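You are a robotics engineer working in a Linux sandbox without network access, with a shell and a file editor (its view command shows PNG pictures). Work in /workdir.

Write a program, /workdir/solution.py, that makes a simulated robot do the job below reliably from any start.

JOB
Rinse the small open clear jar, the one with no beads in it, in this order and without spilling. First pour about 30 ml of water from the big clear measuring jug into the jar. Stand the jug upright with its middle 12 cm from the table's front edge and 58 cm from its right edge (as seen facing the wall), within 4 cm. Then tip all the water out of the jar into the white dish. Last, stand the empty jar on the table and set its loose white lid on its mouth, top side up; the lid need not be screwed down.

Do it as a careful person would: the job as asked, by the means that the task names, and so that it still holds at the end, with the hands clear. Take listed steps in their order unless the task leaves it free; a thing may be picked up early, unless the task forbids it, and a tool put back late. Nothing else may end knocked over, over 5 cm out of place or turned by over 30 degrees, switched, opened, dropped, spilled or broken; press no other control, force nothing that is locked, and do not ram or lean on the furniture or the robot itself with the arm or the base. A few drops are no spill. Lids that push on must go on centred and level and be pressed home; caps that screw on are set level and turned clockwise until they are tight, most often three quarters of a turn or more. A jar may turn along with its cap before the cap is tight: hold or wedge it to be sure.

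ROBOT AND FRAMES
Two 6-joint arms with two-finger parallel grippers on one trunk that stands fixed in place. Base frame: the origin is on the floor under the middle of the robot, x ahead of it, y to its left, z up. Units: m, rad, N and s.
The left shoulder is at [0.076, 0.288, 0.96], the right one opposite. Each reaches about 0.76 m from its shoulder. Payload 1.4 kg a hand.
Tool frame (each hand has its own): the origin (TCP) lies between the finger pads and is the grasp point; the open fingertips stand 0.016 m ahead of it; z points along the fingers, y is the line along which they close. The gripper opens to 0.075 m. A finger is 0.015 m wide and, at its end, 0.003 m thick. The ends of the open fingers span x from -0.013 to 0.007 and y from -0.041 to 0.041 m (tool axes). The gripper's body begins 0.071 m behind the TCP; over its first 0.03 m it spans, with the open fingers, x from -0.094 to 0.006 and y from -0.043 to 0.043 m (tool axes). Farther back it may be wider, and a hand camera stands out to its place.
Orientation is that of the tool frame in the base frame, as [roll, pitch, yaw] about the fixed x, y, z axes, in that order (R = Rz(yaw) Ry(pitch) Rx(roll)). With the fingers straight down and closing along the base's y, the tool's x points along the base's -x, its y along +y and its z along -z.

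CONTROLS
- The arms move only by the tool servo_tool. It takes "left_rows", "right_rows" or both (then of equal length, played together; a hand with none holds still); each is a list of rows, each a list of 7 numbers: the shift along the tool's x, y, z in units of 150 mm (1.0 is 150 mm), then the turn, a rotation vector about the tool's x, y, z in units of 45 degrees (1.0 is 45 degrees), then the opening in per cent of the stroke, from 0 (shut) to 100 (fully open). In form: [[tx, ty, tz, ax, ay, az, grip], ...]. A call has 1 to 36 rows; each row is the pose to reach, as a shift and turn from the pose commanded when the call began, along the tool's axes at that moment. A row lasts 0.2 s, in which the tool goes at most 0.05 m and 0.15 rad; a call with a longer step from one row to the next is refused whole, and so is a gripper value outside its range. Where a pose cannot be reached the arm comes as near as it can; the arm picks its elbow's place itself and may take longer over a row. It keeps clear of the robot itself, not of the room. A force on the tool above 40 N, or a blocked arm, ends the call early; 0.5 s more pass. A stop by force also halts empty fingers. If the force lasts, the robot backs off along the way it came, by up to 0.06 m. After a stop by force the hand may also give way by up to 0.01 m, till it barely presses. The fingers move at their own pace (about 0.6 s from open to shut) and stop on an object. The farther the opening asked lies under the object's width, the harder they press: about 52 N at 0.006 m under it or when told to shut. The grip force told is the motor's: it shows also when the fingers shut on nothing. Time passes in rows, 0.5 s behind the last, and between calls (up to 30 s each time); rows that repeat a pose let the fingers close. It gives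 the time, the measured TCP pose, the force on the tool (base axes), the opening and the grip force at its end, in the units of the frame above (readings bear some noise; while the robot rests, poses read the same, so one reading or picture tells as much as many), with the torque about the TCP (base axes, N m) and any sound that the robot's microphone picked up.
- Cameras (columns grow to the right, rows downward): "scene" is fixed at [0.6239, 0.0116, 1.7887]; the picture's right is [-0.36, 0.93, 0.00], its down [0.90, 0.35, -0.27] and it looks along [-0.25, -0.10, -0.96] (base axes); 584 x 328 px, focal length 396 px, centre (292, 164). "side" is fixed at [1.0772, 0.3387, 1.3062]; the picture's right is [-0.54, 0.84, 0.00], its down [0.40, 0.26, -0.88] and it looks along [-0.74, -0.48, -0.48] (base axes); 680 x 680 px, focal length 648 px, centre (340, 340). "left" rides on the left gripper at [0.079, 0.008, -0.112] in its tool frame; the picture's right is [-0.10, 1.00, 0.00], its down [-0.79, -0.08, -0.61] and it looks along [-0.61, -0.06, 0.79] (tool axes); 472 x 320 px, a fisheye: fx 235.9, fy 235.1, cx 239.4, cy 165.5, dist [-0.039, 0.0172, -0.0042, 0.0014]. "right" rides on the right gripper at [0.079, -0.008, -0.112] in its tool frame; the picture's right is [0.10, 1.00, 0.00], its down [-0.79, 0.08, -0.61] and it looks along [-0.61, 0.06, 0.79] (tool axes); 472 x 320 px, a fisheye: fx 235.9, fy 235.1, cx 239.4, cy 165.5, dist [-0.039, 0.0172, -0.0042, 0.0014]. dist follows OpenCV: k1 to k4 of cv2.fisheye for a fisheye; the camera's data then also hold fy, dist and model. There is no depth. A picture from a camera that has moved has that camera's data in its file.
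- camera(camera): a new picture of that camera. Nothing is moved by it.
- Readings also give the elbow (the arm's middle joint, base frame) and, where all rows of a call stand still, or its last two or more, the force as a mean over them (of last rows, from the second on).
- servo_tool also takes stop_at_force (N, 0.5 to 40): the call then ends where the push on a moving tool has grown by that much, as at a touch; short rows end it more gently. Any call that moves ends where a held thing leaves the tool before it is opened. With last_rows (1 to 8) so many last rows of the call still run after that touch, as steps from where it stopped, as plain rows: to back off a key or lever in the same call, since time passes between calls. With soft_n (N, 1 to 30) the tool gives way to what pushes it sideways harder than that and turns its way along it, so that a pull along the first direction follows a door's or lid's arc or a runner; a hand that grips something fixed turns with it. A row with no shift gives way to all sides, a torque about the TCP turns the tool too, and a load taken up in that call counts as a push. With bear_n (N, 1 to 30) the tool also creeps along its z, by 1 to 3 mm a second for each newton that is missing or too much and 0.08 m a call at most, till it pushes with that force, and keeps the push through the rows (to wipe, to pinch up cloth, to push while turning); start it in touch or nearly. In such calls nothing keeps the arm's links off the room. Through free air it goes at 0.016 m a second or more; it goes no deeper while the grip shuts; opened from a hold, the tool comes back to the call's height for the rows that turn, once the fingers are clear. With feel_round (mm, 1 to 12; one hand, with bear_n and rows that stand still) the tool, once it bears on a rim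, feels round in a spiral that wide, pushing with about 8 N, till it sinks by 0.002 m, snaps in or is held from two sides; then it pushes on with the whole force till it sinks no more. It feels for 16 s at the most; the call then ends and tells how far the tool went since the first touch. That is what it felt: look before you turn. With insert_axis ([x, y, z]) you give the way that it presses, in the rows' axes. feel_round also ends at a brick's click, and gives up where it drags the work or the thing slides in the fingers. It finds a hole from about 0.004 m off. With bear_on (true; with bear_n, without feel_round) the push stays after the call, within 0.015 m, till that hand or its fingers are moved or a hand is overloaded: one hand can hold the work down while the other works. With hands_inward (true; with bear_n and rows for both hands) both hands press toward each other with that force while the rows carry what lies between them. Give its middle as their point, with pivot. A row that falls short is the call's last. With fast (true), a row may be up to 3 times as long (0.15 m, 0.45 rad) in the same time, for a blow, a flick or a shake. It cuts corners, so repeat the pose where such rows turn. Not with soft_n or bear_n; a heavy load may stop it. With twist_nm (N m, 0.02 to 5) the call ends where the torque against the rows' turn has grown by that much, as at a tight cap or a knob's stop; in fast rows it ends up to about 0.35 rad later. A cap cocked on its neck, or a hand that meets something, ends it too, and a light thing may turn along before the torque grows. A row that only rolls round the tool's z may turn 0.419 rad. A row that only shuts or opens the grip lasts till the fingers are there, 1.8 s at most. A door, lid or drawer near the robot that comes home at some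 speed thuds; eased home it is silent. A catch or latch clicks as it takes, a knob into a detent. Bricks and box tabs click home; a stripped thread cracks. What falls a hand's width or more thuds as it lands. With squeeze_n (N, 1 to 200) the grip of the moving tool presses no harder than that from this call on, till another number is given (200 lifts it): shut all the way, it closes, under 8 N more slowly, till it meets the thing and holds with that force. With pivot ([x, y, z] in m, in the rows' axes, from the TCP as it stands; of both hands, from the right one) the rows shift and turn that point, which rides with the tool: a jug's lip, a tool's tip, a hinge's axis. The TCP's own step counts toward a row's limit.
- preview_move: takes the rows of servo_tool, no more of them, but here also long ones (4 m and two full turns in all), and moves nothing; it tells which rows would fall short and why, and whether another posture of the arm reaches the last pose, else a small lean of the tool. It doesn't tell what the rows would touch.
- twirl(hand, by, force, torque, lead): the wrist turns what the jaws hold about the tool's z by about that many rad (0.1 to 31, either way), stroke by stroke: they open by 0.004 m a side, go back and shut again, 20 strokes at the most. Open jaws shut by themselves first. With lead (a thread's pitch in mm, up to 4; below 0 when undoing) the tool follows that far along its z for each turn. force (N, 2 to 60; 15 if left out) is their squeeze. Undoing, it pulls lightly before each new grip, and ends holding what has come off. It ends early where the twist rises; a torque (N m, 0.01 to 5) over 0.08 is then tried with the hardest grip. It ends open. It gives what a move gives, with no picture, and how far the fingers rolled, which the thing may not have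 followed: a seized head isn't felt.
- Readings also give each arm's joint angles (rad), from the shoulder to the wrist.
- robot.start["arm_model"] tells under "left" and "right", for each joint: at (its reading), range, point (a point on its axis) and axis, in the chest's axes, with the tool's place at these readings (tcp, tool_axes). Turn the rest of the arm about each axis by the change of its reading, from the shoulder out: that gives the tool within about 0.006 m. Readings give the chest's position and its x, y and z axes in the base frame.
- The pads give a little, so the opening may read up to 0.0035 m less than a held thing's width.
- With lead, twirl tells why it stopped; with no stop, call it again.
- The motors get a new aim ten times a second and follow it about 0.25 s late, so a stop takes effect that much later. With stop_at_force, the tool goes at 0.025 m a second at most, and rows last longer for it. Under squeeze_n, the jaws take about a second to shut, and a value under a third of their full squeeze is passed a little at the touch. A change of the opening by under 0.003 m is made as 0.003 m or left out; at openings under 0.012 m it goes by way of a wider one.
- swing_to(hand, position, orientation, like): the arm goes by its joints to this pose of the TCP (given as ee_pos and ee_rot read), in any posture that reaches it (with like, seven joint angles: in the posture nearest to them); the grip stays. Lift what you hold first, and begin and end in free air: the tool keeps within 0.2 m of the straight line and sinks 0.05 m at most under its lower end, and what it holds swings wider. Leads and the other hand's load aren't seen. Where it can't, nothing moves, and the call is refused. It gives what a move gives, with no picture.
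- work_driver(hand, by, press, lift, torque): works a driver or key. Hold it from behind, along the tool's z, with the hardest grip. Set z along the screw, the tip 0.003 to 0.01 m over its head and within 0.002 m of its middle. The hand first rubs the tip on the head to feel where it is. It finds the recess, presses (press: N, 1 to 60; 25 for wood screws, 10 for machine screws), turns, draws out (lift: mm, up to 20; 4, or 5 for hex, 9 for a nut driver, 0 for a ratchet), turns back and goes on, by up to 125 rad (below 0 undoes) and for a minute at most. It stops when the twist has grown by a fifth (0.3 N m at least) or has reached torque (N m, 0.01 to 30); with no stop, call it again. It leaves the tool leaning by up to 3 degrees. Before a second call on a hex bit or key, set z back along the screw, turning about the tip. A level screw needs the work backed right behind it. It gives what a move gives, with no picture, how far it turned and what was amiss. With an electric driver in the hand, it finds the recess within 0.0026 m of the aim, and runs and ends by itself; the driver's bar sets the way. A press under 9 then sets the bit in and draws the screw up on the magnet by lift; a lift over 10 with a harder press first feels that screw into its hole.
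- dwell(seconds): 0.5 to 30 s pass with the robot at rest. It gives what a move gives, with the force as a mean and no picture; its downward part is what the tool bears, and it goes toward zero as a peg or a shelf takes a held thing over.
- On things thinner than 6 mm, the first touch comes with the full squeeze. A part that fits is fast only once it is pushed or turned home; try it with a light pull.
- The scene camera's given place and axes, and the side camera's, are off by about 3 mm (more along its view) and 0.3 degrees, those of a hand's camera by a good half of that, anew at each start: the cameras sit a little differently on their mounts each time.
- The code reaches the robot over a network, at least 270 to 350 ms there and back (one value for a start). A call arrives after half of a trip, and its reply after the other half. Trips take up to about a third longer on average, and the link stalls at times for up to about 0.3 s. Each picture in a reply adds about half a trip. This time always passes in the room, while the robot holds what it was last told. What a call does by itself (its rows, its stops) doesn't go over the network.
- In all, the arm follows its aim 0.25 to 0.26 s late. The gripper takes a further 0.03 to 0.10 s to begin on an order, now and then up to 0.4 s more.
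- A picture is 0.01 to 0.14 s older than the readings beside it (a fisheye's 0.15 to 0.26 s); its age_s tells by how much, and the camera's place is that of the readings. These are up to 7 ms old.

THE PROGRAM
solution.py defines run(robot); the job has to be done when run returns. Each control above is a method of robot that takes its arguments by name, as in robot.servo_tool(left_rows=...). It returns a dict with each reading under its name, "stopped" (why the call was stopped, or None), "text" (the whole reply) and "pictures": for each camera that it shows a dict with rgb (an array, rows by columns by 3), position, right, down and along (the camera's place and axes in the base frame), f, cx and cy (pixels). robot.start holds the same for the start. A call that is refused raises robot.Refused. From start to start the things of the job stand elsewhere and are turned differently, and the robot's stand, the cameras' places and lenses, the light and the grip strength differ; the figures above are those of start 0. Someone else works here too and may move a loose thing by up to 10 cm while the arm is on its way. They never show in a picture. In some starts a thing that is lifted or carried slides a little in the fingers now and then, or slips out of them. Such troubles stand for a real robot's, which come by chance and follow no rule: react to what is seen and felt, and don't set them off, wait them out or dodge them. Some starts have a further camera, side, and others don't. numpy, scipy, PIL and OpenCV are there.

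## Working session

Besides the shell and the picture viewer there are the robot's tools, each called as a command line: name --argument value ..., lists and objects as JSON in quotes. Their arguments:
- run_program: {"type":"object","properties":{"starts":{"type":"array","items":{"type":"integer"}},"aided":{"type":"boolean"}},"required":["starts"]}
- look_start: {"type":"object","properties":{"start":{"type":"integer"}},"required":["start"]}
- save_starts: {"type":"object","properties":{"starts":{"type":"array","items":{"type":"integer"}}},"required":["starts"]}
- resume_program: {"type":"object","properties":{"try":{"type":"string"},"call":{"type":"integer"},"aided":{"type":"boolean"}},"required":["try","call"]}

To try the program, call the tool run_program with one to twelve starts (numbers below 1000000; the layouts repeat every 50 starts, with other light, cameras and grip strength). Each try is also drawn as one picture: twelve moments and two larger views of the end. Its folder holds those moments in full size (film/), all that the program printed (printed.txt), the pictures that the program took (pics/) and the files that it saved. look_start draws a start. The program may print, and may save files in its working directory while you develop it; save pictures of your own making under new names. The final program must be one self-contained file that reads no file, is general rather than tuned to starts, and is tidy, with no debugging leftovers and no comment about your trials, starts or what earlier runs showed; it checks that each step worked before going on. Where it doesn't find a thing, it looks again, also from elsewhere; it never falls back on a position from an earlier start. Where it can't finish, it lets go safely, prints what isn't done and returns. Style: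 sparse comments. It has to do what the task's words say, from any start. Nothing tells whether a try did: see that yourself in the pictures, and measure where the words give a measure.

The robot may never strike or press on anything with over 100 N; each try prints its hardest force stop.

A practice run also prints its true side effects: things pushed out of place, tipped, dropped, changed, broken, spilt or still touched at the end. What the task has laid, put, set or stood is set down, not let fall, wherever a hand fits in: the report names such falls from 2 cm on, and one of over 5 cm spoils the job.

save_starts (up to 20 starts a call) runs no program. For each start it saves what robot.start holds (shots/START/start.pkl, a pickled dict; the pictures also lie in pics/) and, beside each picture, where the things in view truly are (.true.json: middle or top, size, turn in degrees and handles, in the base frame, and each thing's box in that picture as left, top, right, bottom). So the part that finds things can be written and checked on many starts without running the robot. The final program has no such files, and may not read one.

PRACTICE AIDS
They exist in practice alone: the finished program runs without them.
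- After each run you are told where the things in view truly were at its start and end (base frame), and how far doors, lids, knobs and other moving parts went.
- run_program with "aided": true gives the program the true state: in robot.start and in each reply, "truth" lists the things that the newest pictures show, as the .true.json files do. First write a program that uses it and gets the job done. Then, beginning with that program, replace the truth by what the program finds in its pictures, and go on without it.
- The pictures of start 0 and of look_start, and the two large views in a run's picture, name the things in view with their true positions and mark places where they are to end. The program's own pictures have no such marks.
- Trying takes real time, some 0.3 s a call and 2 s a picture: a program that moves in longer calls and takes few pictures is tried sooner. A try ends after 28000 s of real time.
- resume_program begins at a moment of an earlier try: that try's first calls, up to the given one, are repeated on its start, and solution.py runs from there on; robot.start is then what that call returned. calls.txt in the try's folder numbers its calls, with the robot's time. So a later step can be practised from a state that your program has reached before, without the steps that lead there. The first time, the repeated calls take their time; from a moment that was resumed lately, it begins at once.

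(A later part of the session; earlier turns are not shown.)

```bash
cd /workdir; cat parts/h_job.py
```

```text
# --------------------------------------------------------------------- job

WANTED_ML, LEAST_ML = 30.0, 24.0
JUG_FROM_FRONT, JUG_FROM_RIGHT = 0.12, 0.58
TRIES = 8

# The least ratings at which a thing counts as seen, by the fixed camera and by a hand's.
FOUND = {"jar": (0.2, 0.3), "lid": (0.5, 0.42), "dish": (0.2, 0.3), "jug": (0.45, 0.37)}


def least(name, view):
    return FOUND[name][view.dist is not None]


def mirrored(arm, x, y, z, yaw, lean):
    side = 1 if arm.side == "left" else -1
    return pose([x, side * y, z], aim(side * yaw * RAD, lean * RAD))


class Job:
    def __init__(self, robot):
        self.robot, self.table = robot, Table()
        self.arms = self.left, self.right = Arm(robot, "left"), Arm(robot, "right")
        self.planner = Planner(self.arms, self.table)
        self.things, self.grips = self.table.things, {}
        self.overview, self.jug_measured, self.level = None, False, USUAL_LEVEL
        self.misses, self.failures = dict.fromkeys(FOUND, 0), 0
        self.scene_shift, self.poured, self.dish_used, self.capped = np.zeros(3), 0.0, False, False

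    # Looking

    def facing(self, arm, point):
        """The bearing along which to look at a point or reach for it; each new attempt comes from another side."""
        return bearing(point - BASES[arm.side]) + (0, 0.4, -0.4)[self.failures % 3]

    def see(self, arm=None):
        camera = arm.side if arm else "scene"
        view = View(self.robot.camera(camera=camera)["pictures"][camera], arm, self.dish_used)
        if not arm:
            view.at = shifted(view.at, self.scene_shift)
        for other in self.arms:
            if other is not arm:
                centres, radii = other.balls(other.q, load=LOADS[None])
                view.mask_balls(centres, radii + 0.005)
        return view

    def park(self, arm):
        arm.opening, rest = 0.0, mirrored(arm, 0.2, 0.5, 1.0, 52, 11)
        if norm(place(arm.target) - place(rest)) > 0.01:
            self.planner.go(arm, rest)

    def prepare(self):
        for arm in self.arms:
            arm.opening, views = 0.0, []
            if arm.target[2, 3] < 0.95:
                arm.move(pose([*place(arm.target)[:2], 0.96], aim(0, 20 * RAD)))
            for stop in ((0.45, 0.28, 0.99, 45, 25), (0.33, 0.3, 0.99, -20, 10), (0.2, 0.5, 1.0, 52, 11)):
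                self.planner.go(arm, mirrored(arm, *stop))
                views.append(self.see(arm))
            arm.calibrate(wrist_skew(views))
        for view in views:
            view.at = self.right.pose_at(view.q) @ view.mount
        views.append(self.see())
        front = table_edge(views, vec(0.6, -0.5, TABLE_Z), Y, -X)
        right = front and table_edge(views, vec(0.62 - front, -0.45, TABLE_Z), 0.4 * X, -Y)
        if right is None:
            raise Trouble("the table's edges were not found")
        self.table.front, self.table.right = 0.6 - front, -0.45 - right
        self.survey(views[-1])

    def survey(self, view):
        """Finds the things from above; what has not moved keeps its finer place."""
        self.overview = view
        if self.capped:
            seat, score = locate("lid", view, spots(place(self.things["jar"]) + UP * LID_SEAT, 0.018, 0.003))
            self.capped = score > least("lid", view)
            if self.capped:
                return
        for name in FOUND:
            foot, score = locate(name, view, self.table.spots(0.003))
            if score < least(name, view) or self.misses[name] > 1:
                self.things.pop(name, None)
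                self.misses[name] = 0
            elif name not in self.things or apart(self.things[name], pose(foot)) > 0.02:
                self.note(name, view, foot)
        self.table.map_clutter(view)

    def note(self, name, view, foot):
        self.things[name] = pose(foot)
        if name == "jug":
            self.things[name], self.jug_measured = measure_jug([view], [foot])[0], False

    def find(self, name):
        """A thing's pose; where the fixed camera has missed it, the hands look over the table."""
        for y in (0.25, 0.0, -0.25):
            if name not in self.things:
                arm, middle = self.right if y < 0 else self.left, vec(self.table.front + 0.17, y, TABLE_Z)
                self.planner.go(arm, self.planner.viewpoint(arm, middle, 0.38, (-0.7, 0, 0.7), 0, 65 * RAD))
                view, feet = self.see(arm), self.table.spots(0.003)
                foot, score = locate(name, view, feet[np.abs(feet[:, 1] - y) < 0.22])
                if score > least(name, view) + 0.08:
                    self.note(name, view, foot)
                self.park(arm)
        if name not in self.things:
            raise Trouble("the %s was not found" % name)
        return self.things[name]

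    def confirm(self, name, view, faint=False):
        """Updates a thing's place from a close view; true if it stands where it was thought to."""
        thought = place(self.things[name])
        (foot, score), (elsewhere, rival) = (locate(name, view, spots(thought, reach, 0.003)) for reach in (0.024, 0.12))
        if rival > max(score + 0.04, least(name, view)) + 0.08:
            foot = elsewhere
        elif score < least(name, view) * (0.75 if faint else 1):
            self.misses[name] += 1
            raise Trouble("the %s is not where it was" % name)
        self.things[name], self.misses[name] = pose(foot, axes(self.things[name])), 0
        return norm((foot - thought)[:2]) < 0.022

    def look_down_at(self, name, arm):
        arm.opening, middle = 0.0, place(self.things[name]) + 0.03 * UP
        self.planner.go(arm, self.planner.viewpoint(arm, middle, 0.24, (-0.29, 0.0, 0.95), self.facing(arm, middle), 70 * RAD))
        return self.confirm(name, self.see(arm))

    def look_across_jar(self, arm, way):
        """A low view along `way` corrects the jar's place, all but its distance, which it tells badly."""
        view, foot = self.see(arm), place(self.things["jar"])
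        if not self.confirm("jar", view, faint=True):
            raise Trouble("the jar has been moved")
        ring = place(self.things["jar"]) + UP * JAR_RING_Z
        self.things["jar"] = shifted(self.things["jar"], view.onto_plane(ring, foot, heading(way)))

    def look_at_jug(self, likely_yaw=None):
        arm, views, feet = self.right, [], []
        arm.opening = 0.0
        for side in (1, -1):
            middle = place(self.things["jug"]) + 0.08 * UP
            azimuth = self.facing(arm, middle) + side * 50 * RAD
            self.planner.go(arm, self.planner.viewpoint(arm, middle, 0.27, (-0.38, 0.42 * side, 0.82), azimuth, 52 * RAD))
            views.append(self.see(arm))
            if not self.confirm("jug", views[-1]):
                raise Trouble("the jug has been moved")
            feet.append(place(self.things["jug"]))
        if likely_yaw is None:
            foot, score = locate("jug", self.overview, spots(feet[0], 0.024, 0.003))
            if score > least("jug", self.overview):
                views, feet = views + [self.overview], feet + [foot]
        self.things["jug"], self.level = measure_jug(views, feet, likely_yaw)
        self.jug_measured = True

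    def check_unmoved(self, name, view):
        here, around = (locate(name, view, spots(place(self.things[name]), reach, 0.003))[1] for reach in (0.015, 0.12))
        if around > max(least(name, view), here + 0.2):
            raise Trouble("the %s has been moved" % name)

    # Picking up and setting down

    def easiest(self, arm, grip, thing):
        tools = thing @ grip.poses
        twist = np.abs(wrap(bearing(tools[:, :3, 2]) - self.facing(arm, place(thing))))
        ease = grip.ease(self.planner, arm, tools)
        best = np.argmax(ease.clip(None, 0.8) - 0.15 * twist)
        return grip.poses[best], ease[best]

    def reach_for(self, arm, grip, grasp=None):
        """Brings the open hand round the thing, having seen just before that it is there."""
        name, arm.opening = grip.thing, grip.opening
        for _ in range(3):
            chosen = self.easiest(arm, grip, self.things[name])[0] if grasp is None else grasp
            self.planner.go(arm, grip.before(self.things[name] @ chosen))
            if name == "jug":
                self.check_unmoved(name, self.see())
            elif grip is JAR_TO_TIP:
                self.look_across_jar(arm, bearing(arm.target[:3, 2]))
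            elif not self.confirm(name, self.see(arm)):
                continue
            self.grips[arm] = grip
            return arm.move(self.things[name] @ chosen, 0.05)
        raise Trouble("the %s does not stay in place" % name)

    def lift(self, arm, grip):
        name = grip.thing
        arm.grip(0.0, squeeze_n=grip.squeeze)
        if not grip.widths[0] < arm.width < grip.widths[1]:
            self.let_go(arm)
            self.jug_measured &= name != "jug"
            raise Trouble("the fingers missed the %s" % name)
        held = inv(arm.tool) @ self.things.pop(name)
        if grip is BY_HANDLE:
            held = inv(pose(place(inv(held)) * [1, 0, 1], axes(grip.poses[0])))
        elif grip is not BY_RIM:
            held[1, 3] = 0.0
        arm.holds, arm.held, arm.held_width = name, held, arm.width
        if name == "jug":
            arm.bear(JUG_WEIGHT)
        arm.rise(CARRY_HEIGHT, 0.04, learn=0)
        if name == "jug":
            arm.weigh()

    def let_go(self, arm):
        arm.holds = None
        arm.grip(self.grips[arm].opening)
        arm.move(self.grips.pop(arm).before(arm.target), 0.06)

    def slid(self, arm):
        return max(0, turn_of(axes(BY_HANDLE.poses[0] @ arm.held))[1]) if self.grips[arm] is BY_HANDLE else 0

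    def landing(self, arm, stands):
        """The tool's poses for setting down; a jug whose handle has slid in the fingers lands on its toe."""
        return stands @ pose(JUG_TOE, about(Y, self.slid(arm))) @ pose(-JUG_TOE) @ inv(arm.held)

    def set_down(self, arm, where):
        name, end = arm.holds, self.landing(arm, where)
        self.planner.go(arm, shifted(end, UP * CARRY_HEIGHT))
        arm.move(shifted(end, UP * (0 if arm.weight else -0.003)), 0.03, learn=0)
        if arm.weight:
            arm.bear(0.0)
        if self.grips[arm] is BY_HANDLE:
            arm.grip(0.0, squeeze_n=10)
            arm.move(pose(place(where @ inv(arm.held)), axes(end)), 0.02, learn=0)
        self.things[name] = where
        self.let_go(arm)

    def best_stand(self, arm, feet, worth, turn_cost=0.1):
        """Of these places, in any turn, the one where the held thing is best set down."""
        index, yaw = combinations(np.arange(len(feet)), np.arange(-180, 180, 10) * RAD)
        stands = pose(feet[index], about(UP, yaw))
        tools, grip = self.landing(arm, stands), self.grips[arm]
        ease = np.minimum(self.planner.ease(arm, tools), self.planner.ease(arm, grip.before(tools), (), grip.opening, LOADS[None]))
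        turned = np.abs(wrap(bearing(tools[:, :3, 1]) - bearing(arm.target[:3, 1])))
        return stands[np.argmax(2 * ease.clip(None, 0.6) + worth[index] - turn_cost * turned)]

    def put_aside(self, arm):
        feet, now = self.table.spots(0.02), place(arm.target @ arm.held)
        spare = self.table.room(feet) - POSTS[arm.holds][2]
        worth = (spare / 0.02).clip(None, 1) * 2 - 4 * norm((feet - now)[:, :2])
        top = np.argsort(-worth)[:60]
        self.set_down(arm, self.best_stand(arm, feet[top], worth[top]))

    def recover(self):
        for arm in self.arms:
            if arm.holds:
                self.put_aside(arm)
            elif arm in self.grips:
                self.let_go(arm)
            self.park(arm)
        self.survey(self.see())

    # Filling the jar

    @property
    def jug_goal(self):
        return vec(self.table.front + JUG_FROM_FRONT, self.table.right + JUG_FROM_RIGHT, TABLE_Z)

    def handle_ease(self, jugs):
        return BY_HANDLE.ease(self.planner, self.right, jugs @ BY_HANDLE.poses[0], WHOLE_JUG)

    def turn_jug(self):
        """Takes the jug by its rim and stands it so that its handle is easier to take."""
        arm, jug = self.right, self.things["jug"]
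        feet = spots(place(jug), 0.12, 0.03)
        feet = feet[(self.table.room(feet, WHOLE_JUG) > 0.066) & (norm(feet - self.jug_goal) > 0.06)]
        feet = np.concatenate([feet, place(jug)[None]])
        index, by = combinations(np.arange(len(feet)), np.arange(-165, 166, 15) * RAD)
        share = np.linspace(0, 1, 5)[:, None]
        ways = pose(place(jug) + share[..., None] * (feet[index] - place(jug)), about(UP, yaw_of(jug) + share * by))
        askew = np.abs(wrap(yaw_of(ways[-1]) - bearing(feet[index] - BASES["right"])))
        worth = self.handle_ease(ways[-1]).clip(0, 0.7) * 2 - 0.5 * askew - 3 * norm(feet[index] - place(jug)) - 0.1 * np.abs(by)
        options = []
        for grasp in BY_RIM.poses[BY_RIM.ease(self.planner, arm, jug @ BY_RIM.poses) > 0.1]:
            carry = self.planner.ease(arm, shifted(ways @ grasp, UP * CARRY_HEIGHT), WHOLE_JUG, 0.01, load_balls("jug", inv(grasp)))
            ease = np.minimum(carry.min(0), BY_RIM.ease(self.planner, arm, ways[[0, -1]] @ grasp).min(0))
            score = worth + ease.clip(None, 0.6) + 30 * (ease - 0.15).clip(None, 0)
            options.append((score.max(), grasp, ways[-1, np.argmax(score)]))
        if not options:
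            raise Trouble("the jug is out of reach")
        _, grasp, stand = max(options, key=lambda option: option[0])
        self.reach_for(arm, BY_RIM, grasp)
        self.lift(arm, BY_RIM)
        self.jug_measured = False
        self.set_down(arm, stand)
        self.look_at_jug(yaw_of(stand))

    def plan_pouring(self, feet):
        """How well the jar could be filled at these places and then be taken, and which way the spout should point."""
        onset, held = brimming_tilt(self.level), inv(BY_HANDLE.poses[0])
        askew = np.arange(0, 51, 10)[:, None] * RAD
        ways = bearing(feet - BASES["right"]) + askew
        jugs = pouring(feet, ways, np.array([FIRST_TILT, onset / 2, onset, onset + 6 * RAD])[:, None, None], onset)
        pour = self.planner.ease(self.right, jugs @ inv(held), WHOLE_JUG + ("jar", "left"), 0.02, load_balls("jug", held)).min(0)
        pour = np.minimum(pour, (place(jugs[0])[..., 0] - self.table.front) / 0.04) - 0.25 * askew
        take = JAR_TO_TIP.ease(self.planner, self.left, pose(feet)[:, None] @ JAR_TO_TIP.poses[::2], WHOLE_JUG + ("right",)).max(1)
        best = np.argmax(pour, 0), np.arange(len(feet))
        return np.min([pour[best], take, (norm((feet - self.jug_goal)[:, :2]) - 0.09) / 0.03], 0), ways[best]

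    def move_jar(self):
        """Stands the jar where it is easier to fill, if there is need and such a place."""
        foot, feet = place(self.things["jar"]), self.table.spots(0.015)
        now = self.plan_pouring(foot[None])[0][0]
        if now > 0.4:
            return
        feet = feet[(self.table.room(feet, ("jar",)) > 0.042) & (norm(feet - BASES["right"]) < 0.65)]
< truncated 14 characters > self.plan_pouring(feet)[0]
        worth = 3 * ease.clip(None, 0.8) + 12 * self.table.room(feet, ("jar",)).clip(0, 0.07) - 2 * norm(feet - foot)
        top = np.argsort(-worth)[:30]
        if ease[top[0]] < now + 0.15:
            return
        arm = max(self.arms, key=lambda a: min(0.3, self.easiest(a, JAR_TO_MOVE, self.things["jar"])[1]))
        self.reach_for(arm, JAR_TO_MOVE)
        self.lift(arm, JAR_TO_MOVE)
        self.set_down(arm, self.best_stand(arm, feet[top], worth[top]))
        self.things["jar"] = pose(place(self.things["jar"]))
        self.park(arm)

    def arrange(self):
        """Stands the jar and the jug so that the jug can be taken by its handle and poured."""
        for name in FOUND:
            self.find(name)
        if not self.jug_measured:
            self.look_at_jug()
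            self.park(self.right)
        self.move_jar()
        for _ in range(4):
            if self.handle_ease(self.things["jug"][None])[0] > 0.25:
                return self.park(self.right)
            self.turn_jug()
        raise Trouble("the jug's handle is out of reach")

    def watch_jar(self, way):
        """Brings the left camera to where it sees the jar and the coming jug from the side."""
        arm, grasp, onset = self.left, BY_HANDLE.poses[0], brimming_tilt(self.level)
        from_above = place(self.things["jar"])
        stayed, foot = self.look_down_at("jar", arm), place(self.things["jar"])
        if not stayed:
            # A small difference may also lie in the cameras.
            self.scene_shift += 0.4 * (foot - from_above) * (norm(foot - from_above) < 0.035)
            raise Trouble("the jar has been moved")
        coming = np.array([self.things["jug"], *pouring(foot, way, np.linspace(FIRST_TILT, onset, 3), onset)]) @ grasp
        taken = self.right.balls(self.right.solve(np.array([BY_HANDLE.before(coming[0]), *coming])), 0.06, load_balls("jug", inv(grasp)))
        self.planner.go(arm, self.planner.viewpoint(arm, foot + UP * JAR_RING_Z, 0.24, (-0.29, -0.14, 0.95), way - 85 * RAD, 24 * RAD, taken))
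        self.look_across_jar(arm, way + np.pi / 2)
        self.scene_shift += place(self.things["jar"]) - from_above

    def aim_sideways(self, most):
        """Corrects the jug's place in the right hand by where its water is seen from above."""
        arm = self.right
        arm.held = arm.held @ pose(Y * np.clip(water_aside(self.see(), arm.tool @ arm.held, self.level), -most, most))

    def watch_jug(self):
        """Corrects the jug's pose in the right hand by what the left hand sees."""
        arm, view = self.right, self.see(self.left)
        thought = arm.tool @ arm.held
        seen, score = fit_held_jug(view, thought, place(inv(arm.held)))
        if score < 0.33:
            raise Trouble("the jug was not seen beside the jar")
        arm.held = inv(arm.tool) @ shifted(seen, view.onto_plane(apply(seen, JUG_LIP), place(thought), thought[:3, 1]))
        if inv(arm.held)[2, 3] - BY_HANDLE.poses[0, 2, 3] > 0.015 or self.slid(arm) > 22 * RAD:
            raise Trouble("the jug has slid too far in the fingers")
        if locate("jar", view, spots(place(self.things["jar"]), 0.006, 0.002))[1] < 0.85 * least("jar", view):
            raise Trouble("the jar has been moved")
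        return view

    def pour(self, way):
        arm, onset = self.right, brimming_tilt(self.level)
        jar = place(self.things["jar"])

        def tool(tilt):
            return pouring(jar, way, tilt, onset) @ inv(arm.held)

        self.planner.go(arm, tool(FIRST_TILT))
        tilt = FIRST_TILT
        for end in (FIRST_TILT, 0.55 * onset, onset - 10 * RAD, onset - 4 * RAD):
            arm.run(arm.solve(tool(np.linspace(tilt, end, 8)[1:])), 0.06, learn=0.5)
            tilt, dry = end, self.watch_jug()
            self.aim_sideways(0.015 if tilt < 0.6 * onset else 0.005)
        foot, dry = refine(rate_ring, dry, jar, (1.0,), 0.003)[0], None if self.poured else dry
        limit = onset + 8 * RAD
        for _ in range(3):
            rise = 0.0
            for _ in range(60):
                if self.poured + 1.3 * rise >= WANTED_ML - 3 or tilt > limit:
                    break
                tilt += 0.05 * RAD * max(0, (9 if self.poured < 5 else 6) - rise)
                arm.follow([arm.solve(tool(tilt))], learn=0.15 * (self.poured == 0))
                self.poured, before = water_in_jar(self.see(self.left), foot, dry), self.poured
                rise = max(0, self.poured - before)
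                limit = tilt + 3.5 * RAD if rise > 1 else limit
            arm.follow(arm.solve(tool(tilt - np.array([3, 5]) * RAD)), learn=0)
            self.robot.dwell(seconds=1.5)
            self.poured = water_in_jar(self.see(self.left), foot, dry)
            if self.poured > WANTED_ML - 5 or tilt > limit:
                break
            tilt -= 1.0 * RAD
            arm.move(tool(tilt), 0.02, apply(arm.held, JUG_LIP), learn=0)
        back = np.linspace(0, 1, 12)
        arm.run(arm.solve(shifted(tool(tilt - 6 * RAD + back * (FIRST_TILT + 6 * RAD - tilt)), np.outer(0.007 * back, UP))), 0.08)
        if self.poured < LEAST_ML:
            raise Trouble("too little water ran into the jar")

    def fill(self):
        if self.poured >= LEAST_ML:
            return
        self.arrange()
        if not self.confirm("jar", self.see()):
            raise Trouble("the jar has been moved")
        way = self.plan_pouring(place(self.things["jar"])[None])[1][0]
        self.watch_jar(way)
        self.reach_for(self.right, BY_HANDLE)
        self.lift(self.right, BY_HANDLE)
        self.pour(way)
        print("About %.0f ml are in the jar." % self.poured)

    def stand_jug(self):
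        arm = self.right
        self.park(self.left)
        if not arm.holds:
            self.find("jug")
            self.look_at_jug()
            if apart(self.things["jug"], pose(self.jug_goal)) < 0.024:
                return self.park(arm)
            grip = BY_HANDLE if self.handle_ease(self.things["jug"][None])[0] > 0.25 else BY_RIM
            self.reach_for(arm, grip)
            self.lift(arm, grip)
        feet = spots(self.jug_goal, 0.016, 0.008)
        stand = self.best_stand(arm, feet, -40 * norm(feet - self.jug_goal))
        self.jug_measured = False
        self.set_down(arm, stand @ pose(0.006 * X))
        self.park(arm)
        view = self.see()
        self.confirm("jug", view)
        if apart(self.things["jug"], pose(self.jug_goal)) > 0.028:
            raise Trouble("the jug does not stand at its place")

    # Emptying and closing the jar

    def plan_tipping(self):
        """The tool's poses as a function of the jar's tilt, in degrees."""
        arm, dish = self.left, place(self.things["dish"])
        choices = combinations(np.arange(-180, 180, 10) * RAD, np.arange(-45, 46, 15) * RAD, (-0.2, 0, 0.2), (0.008, 0.018, 0.028))
        tilts = np.array([30, 50, 70, 90, 105, 118])[:, None] * RAD
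        held = arm.held @ pose(rot=about(UP, bearing(inv(arm.held)[:3, 2])))
        tools = tipping(dish, *choices, tilts) @ inv(held)
        over_table = self.planner.ease(arm, shifted(tools, -0.018 * UP), ("dish",))
        ease = np.minimum(over_table, self.planner.ease(arm, tools, load=LOADS[None]) + 0.2).min(0)
        turned = np.abs(wrap(bearing(tools[0, :, :3, 1]) - bearing(arm.target[:3, 1])))
        best = np.argmax(ease.clip(None, 0.8) - 0.25 * np.abs(choices[1]) - 0.3 * np.abs(choices[2]) - 5 * choices[3] - 0.05 * turned)
        if ease[best] < 0:
            raise Trouble("the jar cannot be tipped over the dish")
        return lambda tilt: tipping(place(self.things["dish"]), *[c[best] for c in choices], np.asarray(tilt) * RAD) @ inv(held)

    def beside_dish(self, tool):
        """An upright pose near where the tipping begins that leaves the dish in the fixed camera's sight."""
        arm, upright, dish = self.left, tool(0.01), place(self.things["dish"])
        side, turned = combinations(np.arange(-90, 91, 15) * RAD, np.arange(-60, 61, 15) * RAD)
        feet = dish - 0.088 * heading(bearing(upright[:3, 2]) + turned + side) + CARRY_HEIGHT * UP
        tools = pose(feet, about(UP, turned) @ axes(upright @ arm.held)) @ inv(arm.held)
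        centres, radii = arm.balls(arm.solve(tools))
        in_sight = (norm(np.cross(centres - dish, unit(place(self.overview.at) - dish))) - radii).min(-1).clip(None, 0.045)
        cost = apart(tools, arm.target) + 2 * apart(tools, tool(33)) + 0.1 * np.abs(turned) + 0.1 * np.abs(side)
        return tools[np.argmax(2 * self.planner.ease(arm, tools).clip(None, 0.6) + 15 * in_sight - cost)]

    def stand_jar(self):
        """Stands the jar where its lid is easily brought to it."""
        arm, feet, lid = self.left, self.table.spots(0.02), place(self.find("lid"))
        room = self.table.room(feet)
        feet, room = feet[room > 0.04], room[room > 0.04]
        capping = BY_SKIRT.ease(self.planner, arm, pose(feet + UP * LID_SEAT)[:, None] @ BY_SKIRT.poses[::3]).max(1)
        worth = 2 * capping.clip(None, 0.8) + 20 * room.clip(0, 0.065) - 3 * norm(feet - lid)
        top = np.argsort(-worth)[:30]
        self.set_down(arm, self.best_stand(arm, feet[top], worth[top]))
        self.things["jar"] = pose(place(self.things["jar"]))

    def empty(self):
        arm = self.left
        for name in ("dish", "lid", "jar"):
            self.find(name)
        for name in ("dish", "jar"):
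            self.look_down_at(name, arm)
        self.reach_for(arm, JAR_TO_TIP)
        self.lift(arm, JAR_TO_TIP)
        for _ in range(3):
            tool, dish = self.plan_tipping(), self.things["dish"]
            self.planner.go(arm, self.beside_dish(tool))
            self.confirm("dish", self.see())
            if apart(dish, self.things["dish"]) < 0.012:
                self.things["dish"] = dish
                break
        else:
            raise Trouble("the dish does not stay in place")
        self.planner.go(arm, tool(33))
        self.dish_used = True
        # Tipped slowly, the water would cling to the jar's wall and run off beside the dish.
        arm.follow(arm.solve(tool(np.r_[35, 39, np.arange(45, 108, 7.6), 112, 116, 118])), learn=0)
        self.robot.dwell(seconds=3)
        arm.run(arm.solve(tool(np.linspace(118, 30, 20))), 0.14)
        self.stand_jar()
        view = self.see(arm)
        self.confirm("jar", view, faint=True)
        if water_in_jar(view, place(self.things["jar"])) > 11:
            raise Trouble("there is still water in the jar")

    def lid_seen(self, view, thought, shift, tilt):
        lid, score = fit(rate_lid_edges, view, thought, np.array([shift] * 3 + [tilt, tilt, 0]), (3.0, 2.0, 1.0))
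        if score < 0.3:
            raise Trouble("the lid is not where it was")
        return lid

    def take_lid(self):
        arm = self.left
        self.reach_for(arm, BY_SKIRT)
        self.things["lid"] = self.lid_seen(self.see(arm), self.things["lid"], 0.004, 0.005)
        self.lift(arm, BY_SKIRT)

    def hover_lid(self):
        """Brings the lid over the jar, and measures both in one picture."""
        arm = self.left
        above = self.best_stand(arm, place(self.things["jar"])[None] + UP * (JAR_HEIGHT + 0.02), np.zeros(1), 0.3)
        self.planner.go(arm, above @ inv(arm.held))
        view = self.see(arm)
        arm.held = inv(arm.tool) @ self.lid_seen(view, arm.tool @ arm.held, 0.003, 0.04)
        view.mask_balls(apply(arm.tool, arm.load[:, :3]), arm.load[:, 3])
        self.confirm("jar", view, faint=True)
        return apart(self.things["jar"], arm.tool @ arm.held) < 0.008

    def hook_lid(self):
        """Tilted, the lid's low edge is laid against the jar's neck, which centres it; then it is let down level."""
        arm = self.left
        mouth = pose(place(self.things["jar"]) + UP * JAR_HEIGHT, about(UP, bearing(arm.target[:3, 2])))
        turned = pose(rot=about(UP, yaw_of(arm.target @ arm.held) - yaw_of(mouth)))
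        ways = np.array([mouth @ hooking(side) @ turned @ inv(arm.held) for side in (1, -1)])
        for tool in ways[np.argmax(self.planner.ease(arm, ways, ("jar",)).min(1).clip(None, 0.5))]:
            arm.move(tool, 0.02, place(arm.held), learn=0)
        # Opened only a little at first, the fingers keep the lid from sliding off while it settles.
        arm.holds, self.capped = None, True
        arm.grip(arm.width + 0.005)
        self.let_go(arm)

    def centre_lid(self):
        """Lid and jar are equally wide: fingers that close lightly on both bring a lid that hangs on the rim into line."""
        arm, jar, last = self.left, self.things["jar"], np.zeros(3)
        seat, tools = shifted(jar, UP * LID_SEAT), jar @ JAR_AND_LID.poses
        for pinches in range(4):
            view = self.see(arm)
            lid = self.lid_seen(view, seat, 0.005, 0.1)
            if likeness("lid", view, place(lid)[None])[0] < 0.35:
                raise Trouble("the lid was not seen on the jar")
            leaning, slack = lid[:3, 2] * [1, 1, 0], 1 + 0.15 * (pinches + self.failures)
            if norm(leaning) < 0.07 * slack and lid[2, 3] - seat[2, 3] < 0.003 * slack:
                return
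            closing = tools[:, :3, 1]
            worth = 5 * np.abs(closing @ leaning) - 0.6 * np.abs(closing @ last) + 0.1 * closing @ arm.target[:3, 1]
            tool = tools[np.argmax(3 * JAR_AND_LID.ease(self.planner, arm, tools).clip(None, 0.6) + worth)]
            self.planner.go(arm, JAR_AND_LID.before(tool))
            self.grips[arm], last = JAR_AND_LID, tool[:3, 1]
            arm.move(tool, 0.05)
            arm.grip(0.0, squeeze_n=JAR_AND_LID.squeeze)
            self.let_go(arm)
        raise Trouble("the lid does not lie level")

    def cap(self):
        arm, jar = self.left, self.find("jar")
        if self.capped:
            arm.opening = JAR_AND_LID.opening
            self.planner.go(arm, JAR_AND_LID.before(jar @ self.easiest(arm, JAR_AND_LID, jar)[0]))
        else:
            self.find("lid")
            self.take_lid()
            if not any(self.hover_lid() for _ in range(4)):
                raise Trouble("the jar does not stay in place")
            self.hook_lid()
        self.centre_lid()
        self.park(arm)


def run(robot):
    job = Job(robot)
    steps = [(job.prepare, "finding the table"), (job.fill, "pouring 30 ml into the jar"), (job.stand_jug, "standing the jug"),
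             (job.empty, "emptying the jar into the dish"), (job.cap, "setting the lid on the jar")]
    while steps and job.failures <= TRIES + 1:
        try:
            if job.failures:
                job.recover()
            if job.failures >= TRIES:
                break
            steps[0][0]()
            steps, job.failures = steps[1:], 0
        except (Trouble, robot.Refused) as trouble:
            print("While %s: %s." % (steps[0][1], trouble))
            job.failures += 1
    print("Not done: %s." % "; ".join(what for _, what in steps) if steps else "Done.")
```

```bash
cd /workdir; cat parts/a_geom.py parts/b_kin.py parts/c_arm.py
```

```text
"""Rinse the spare jar: pour 30 ml into it, stand the jug, empty it into the dish, set its lid on."""
import cv2
import numpy as np
from scipy.spatial.transform import Rotation

RAD = np.pi / 180
X, Y, UP = np.eye(3)
TABLE_Z = 0.76


class Trouble(Exception):
    pass


# ---------------------------------------------------------------- geometry
# Poses are 4 x 4 arrays; most functions also take whole stacks of them.

def about(axis, angle):
    k = np.cross(np.eye(3), axis)
    angle = np.asarray(angle)[..., None, None]
    return np.eye(3) + np.sin(angle) * k + (1 - np.cos(angle)) * (k @ k)


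def turn(v):
    v = np.asarray(v, float)
    return Rotation.from_rotvec(v.reshape(-1, 3)).as_matrix().reshape(v.shape[:-1] + (3, 3))


def turn_of(rot):
    return Rotation.from_matrix(rot.reshape(-1, 3, 3)).as_rotvec().reshape(rot.shape[:-1])


def vec(*parts):
    return np.stack(np.broadcast_arrays(*parts), -1).astype(float)


def norm(v):
    return np.linalg.norm(v, axis=-1)


def unit(v):
    return v / (norm(v)[..., None] + 1e-12)


def pose(p=(0, 0, 0), rot=np.eye(3)):
    t = np.zeros(np.broadcast_shapes(np.shape(p)[:-1], rot.shape[:-2]) + (4, 4))
    t[..., :3, :3], t[..., :3, 3], t[..., 3, 3] = rot, p, 1
    return t


def place(t):
    return t[..., :3, 3]


def axes(t):
    return t[..., :3, :3]


def inv(t):
    back = np.swapaxes(axes(t), -1, -2)
    return pose(-(back @ place(t)[..., None])[..., 0], back)


def apply(t, points):
    points = np.asarray(points, float)
    if points.ndim == 1:
        return axes(t) @ points + place(t)
    return points @ np.swapaxes(axes(t), -1, -2) + (place(t)[..., None, :] if t.ndim > 2 else place(t))


def shifted(t, by):
    return pose(place(t) + by, axes(t))


def heading(a):
    return vec(np.cos(a), np.sin(a), 0)


def bearing(v):
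    return np.arctan2(v[..., 1], v[..., 0])


def yaw_of(t):
    return bearing(t[..., :3, 0])


def wrap(a):
    return (a + np.pi) % (2 * np.pi) - np.pi


def apart(a, b):
    return norm(place(a)[..., :2] - place(b)[..., :2])


def standing(x, y, yaw=0.0):
    return pose(vec(x, y, TABLE_Z), about(UP, yaw))


def between(a, b, t, pivot=(0, 0, 0)):
    t = np.asarray(t)[..., None]
    rot = axes(a) @ turn(t * turn_of(axes(a).T @ axes(b)))
    return pose((1 - t) * apply(a, pivot) + t * apply(b, pivot) - rot @ np.asarray(pivot, float), rot)


def combinations(*choices):
    return [c.ravel() for c in np.meshgrid(*choices, indexing="ij")]


# -------------------------------------------------------------- kinematics

DOWN = np.diag([-1.0, 1.0, -1.0])
BASES = {"left": np.array([0.06, 0.3, 0.96]), "right": np.array([0.06, -0.3, 0.96])}
SHOULDER_OUT, UPPER_ARM, FOREARM, WRIST = 0.02, 0.264, np.array([0.245, 0.0, 0.06]), 0.074
WRIST_TO_TCP = np.array([0.044, 0.0, 0.1663])
CAMERA_AT = np.array([0.079, 0.0, -0.112])
LOW = np.array([-2.5, -1.536, 0.5, -1.536, -1.536, -2.059])
HIGH = np.array([2.5, 2.059, 3.054, 1.536, 1.536, 2.059])
STROKE = 0.075

# Balls (x, y, z, radius) that cover a finger and the rest of the hand.
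FINGER_BALLS = np.array([[-0.003, 0.001, 0.009, 0.009], [-0.003, 0.004, -0.02, 0.01], [-0.033, 0.004, -0.02, 0.01],
                         [-0.005, 0.01, -0.055, 0.013], [-0.042, 0.01, -0.055, 0.013], [-0.075, 0.01, -0.06, 0.013]])
HAND_BALLS = np.array([[x, y, -0.09, 0.022] for x in (-0.074, -0.014) for y in (-0.03, 0.03)]
                      + [[-0.044, 0, -0.135, 0.033], [-0.044, 0, -0.175, 0.036], [0.04, 0, -0.125, 0.01], [0.086, 0, -0.12, 0.016]])


def aim(yaw, lean):
    """Fingers down, leaning by `lean` toward `yaw`, with the camera behind them."""
    return about(UP, yaw) @ about(Y, -np.asarray(lean)) @ DOWN


def hand_axes(q):
    link = about(UP, q[..., 0]) @ about(Y, q[..., 1:4].sum(-1) - np.pi)
    return link @ about(X, q[..., 4]) @ about(UP, q[..., 5]) @ DOWN


def chain(side, q):
    """The tool's pose, and a point and the axis of each joint."""
    plane = about(UP, q[..., 0])
    shoulder = BASES[side] + plane @ X * SHOULDER_OUT
    elbow = shoulder + plane @ about(Y, q[..., 1]) @ UP * UPPER_ARM
    pitch = elbow + plane @ about(Y, q[..., 1] + q[..., 2] - np.pi / 2) @ FOREARM
    link = plane @ about(Y, q[..., 1:4].sum(-1) - np.pi)
    wrist, rot = pitch - link @ UP * WRIST, hand_axes(q)
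    points = np.stack([0 * wrist + BASES[side], shoulder, elbow, pitch, wrist, wrist], -2)
    pins = np.stack([plane @ UP, plane @ Y, plane @ Y, plane @ Y, link @ X, -rot @ UP], -2)
    return pose(wrist + rot @ WRIST_TO_TCP, rot), points, pins


def joints(side, tool):
    """Joint angles for a tool pose; beyond reach the elbow's angle falls under its limit."""
    w = apply(tool, -WRIST_TO_TCP) - BASES[side]
    m = about(UP, -bearing(w)) @ axes(tool) @ DOWN
    pitch = np.arctan2(m[..., 0, 2], m[..., 2, 2])
    u = norm(w[..., :2]) + WRIST * np.sin(pitch) - SHOULDER_OUT
    v = w[..., 2] + WRIST * np.cos(pitch)
    fore = norm(FOREARM)
    cos = (u * u + v * v - UPPER_ARM ** 2 - fore ** 2) / (2 * UPPER_ARM * fore)
    bend = np.where(cos < 1, np.arccos(np.clip(cos, -1, 1)), 1 - cos)
    lift = np.arctan2(u, v) - np.arctan2(fore * np.sin(bend), UPPER_ARM + fore * np.cos(bend))
    elbow = bend + np.arctan2(FOREARM[2], FOREARM[0])
    return vec(bearing(w), lift, elbow, pitch + np.pi - lift - elbow,
               -np.arcsin(np.clip(m[..., 1, 2], -1, 1)), np.arctan2(m[..., 1, 0], m[..., 1, 1]))


def margin(q):
    return np.minimum(q - LOW, HIGH - q).min(-1)


# --------------------------------------------------------------------- arm

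STIFFNESS = np.array([80.0, 80.0, 80.0, 16.0, 15.0, 15.0])
FRICTION = np.array([0.2, 0.5, 0.28, 0.26, 0.22, 0.25]) * RAD
PLAY = np.array([0.22, 0, 0, 0, 0, 0]) * RAD

# Balls that cover each thing, in its own frame.
AROUND = np.arange(8) * np.pi / 4
LOADS = {None: np.zeros((0, 4)),
         "jug": np.concatenate([vec(0.04 * np.cos(AROUND), 0.04 * np.sin(AROUND), 0.011, 0.012),
                                vec(0.049 * np.cos(AROUND), 0.049 * np.sin(AROUND), 0.136, 0.01),
                                [[0, 0, 0.06, 0.054], [0, 0, 0.095, 0.056], [0.064, 0, 0.139, 0.008]]]),
         "jar": np.concatenate([vec(0.015 * np.cos(AROUND), 0.015 * np.sin(AROUND), 0.007, 0.008), [[0, 0, 0.035, 0.024]]]),
         "lid": vec(0.016 * np.cos(AROUND), 0.016 * np.sin(AROUND), 0.006, 0.007)}


def load_balls(name, held):
    return np.hstack([apply(held, LOADS[name][:, :3]), LOADS[name][:, 3:]])


def resampled(path, marks, at):
    return vec(*[np.interp(at, marks, angle) for angle in path.T])


class Arm:
    """Follows joint paths, leading the command by the joints' sag and friction."""

    def __init__(self, robot, side):
        self.robot, self.side = robot, side
        self.calibrate(np.zeros(6))
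        self.q = None
        self.take(robot.start)
        self.command, self.goal = self.q.copy(), self.q.copy()
        self.bias, self.drag = np.zeros(6), np.zeros(6)
        self.opening = self.width
        self.holds, self.held, self.held_width, self.weight = None, np.eye(4), 0.0, 0.0

    def take(self, reply):
        rot = Rotation.from_euler("xyz", reply[self.side + "_ee_rot"]).as_matrix()
        self.reading = pose(reply[self.side + "_ee_pos"], rot)
        q = joints(self.side, self.reading)
        self.q = q if self.q is None else np.clip(self.q, q - PLAY, q + PLAY)
        self.width = reply[self.side + "_gripper_width"]

    def calibrate(self, skew):
        """The wrist joints are skewed against their readings, which are right at the TCP for a hand that points down."""
        down = joints(self.side, pose(BASES[self.side] + 0.3 * X, DOWN))
        self.skew, self.offset = skew, place(chain(self.side, down)[0]) - place(chain(self.side, down + skew)[0])

    def pose_at(self, q):
        return shifted(chain(self.side, q + self.skew)[0], self.offset)

    def solve(self, tool):
        return joints(self.side, shifted(tool, -self.offset)) - self.skew

    @property
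    def tool(self):
        return self.pose_at(self.q)

    @property
    def target(self):
        return self.pose_at(self.goal)

    @property
    def load(self):
        return load_balls(self.holds, self.held)

    def balls(self, q, opening=None, load=None):
        half = (self.width if opening is None else opening) / 2
        finger = FINGER_BALLS + [0, half, 0, 0]
        own = np.concatenate([finger, finger * [1, -1, 1, 1], HAND_BALLS, self.load if load is None else load])
        _, points, pins = chain(self.side, q)
        elbow, pitch, wrist = (points[..., joint, :] for joint in (2, 3, 4))
        links = [wrist + 0.062 * pins[..., 4, :]] + [pitch + share * (elbow - pitch) for share in (0, 0.25, 0.5, 0.75, 1)]
        centres = np.concatenate([apply(self.pose_at(q), own[:, :3]), np.stack(links, -2)], -2)
        return centres, np.r_[own[:, 3], [0.04] * len(links)]

    def sag(self, q):
        tool, points, pins = chain(self.side, q)
        torque = np.cross(apply(tool @ self.held, 0.045 * UP)[..., None, :] - points, UP)
        return (torque * pins).sum(-1) / STIFFNESS

    def send(self, commands, **options):
        steps = inv(chain(self.side, self.command)[0]) @ chain(self.side, np.array(commands))[0]
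        grip = np.full((len(steps), 1), min(100.0, 100 * self.opening / STROKE))
        rows = np.hstack([place(steps) / 0.15, turn_of(axes(steps)) / (np.pi / 4), grip])
        reply = self.robot.servo_tool(**{self.side + "_rows": rows.tolist()}, **options)
        self.take(reply)
        self.command = commands[-1]
        fault = reply["stopped"] or ("out of reach" if "out of reach" in reply["text"] else None)
        if self.holds and (self.width < 0.6 * self.held_width or "left the tool" in (fault or "")):
            fault, self.holds, self.weight = "it lost the " + self.holds, None, 0.0
        if fault:
            self.start_over(reply[self.side + "_joint angles"])
            raise Trouble("the %s arm stopped: %s" % (self.side, fault))

    def start_over(self, angles):
        """A stop leaves the commanded pose unknown, so it is given anew as an absolute one."""
        self.goal, self.bias = self.q.copy(), np.zeros(6)
        self.command = np.clip(self.q + self.weight * self.sag(self.q), LOW + 0.004, HIGH - 0.004)
        tool = chain(self.side, self.command)[0]
        orientation = Rotation.from_matrix(axes(tool)).as_euler("xyz").tolist()
        try:
            self.take(self.robot.swing_to(hand=self.side, position=place(tool).tolist(), orientation=orientation, like=list(angles)))
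        except self.robot.Refused:
            self.command = self.goal

    def follow(self, path, weights=None, learn=0.3, **options):
        weights = np.full(len(path), self.weight) if weights is None else weights
        previous, commands = self.goal, []
        for q, weight in zip(path, weights):
            moving = np.abs(q - previous) > 0.04 * RAD
            self.drag = np.where(moving, np.sign(q - previous), self.drag)
            previous = np.where(moving, q, previous)
            lead = weight * self.sag(q) + self.bias + self.drag * (FRICTION + PLAY)
            commands.append(np.clip(q + lead, LOW + 0.004, HIGH - 0.004))
        self.goal, self.weight = path[-1], weights[-1]
        self.send(commands, **options)
        self.bias = self.bias + learn * np.clip(self.goal - self.q, -2 * RAD, 2 * RAD)

    def run(self, path, speed, **options):
        """Goes along a joint path from the present goal, easing in and out."""
        path = resampled(np.concatenate([[self.goal], path]), np.arange(len(path) + 1), np.linspace(0, len(path), 300))
        tools = self.pose_at(path)
        turns = norm(turn_of(axes(inv(tools[:-1]) @ tools[1:])))
        way = np.r_[0, np.cumsum(np.maximum(norm(np.diff(place(tools), axis=0)), 0.36 * turns) + 1e-7)]
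        rows = int(1.5 * way[-1] / (0.2 * speed)) + 2
        calls = -(-rows // 36)
        t = np.linspace(0, 1, -(-rows // calls) + 1)[1:]
        for call in range(calls):
            at = (call + t * t * (3 - 2 * t)) / calls * way[-1]
            self.follow(resampled(path, way, at), **options)

    def line(self, start, end, pivot=(0, 0, 0)):
        return self.solve(between(start, end, np.linspace(0, 1, 16), pivot))

    def move(self, tool, speed=0.08, pivot=(0, 0, 0), **options):
        self.run(self.line(self.target, tool, pivot), speed, **options)

    def rise(self, height, speed=0.08, **options):
        self.move(shifted(self.target, UP * height), speed, **options)

    def bear(self, weight):
        """Takes a weight over from the table, or hands it back."""
        self.follow([self.goal] * 8, np.linspace(self.weight, weight, 9)[1:], learn=0)

    def weigh(self):
        sag = self.sag(self.q)
        self.weight += float(np.clip(sag @ (self.goal - self.q) / (sag @ sag), -2, 2))

    def grip(self, opening, **options):
        self.opening = opening
        self.send([self.command], **options)
```

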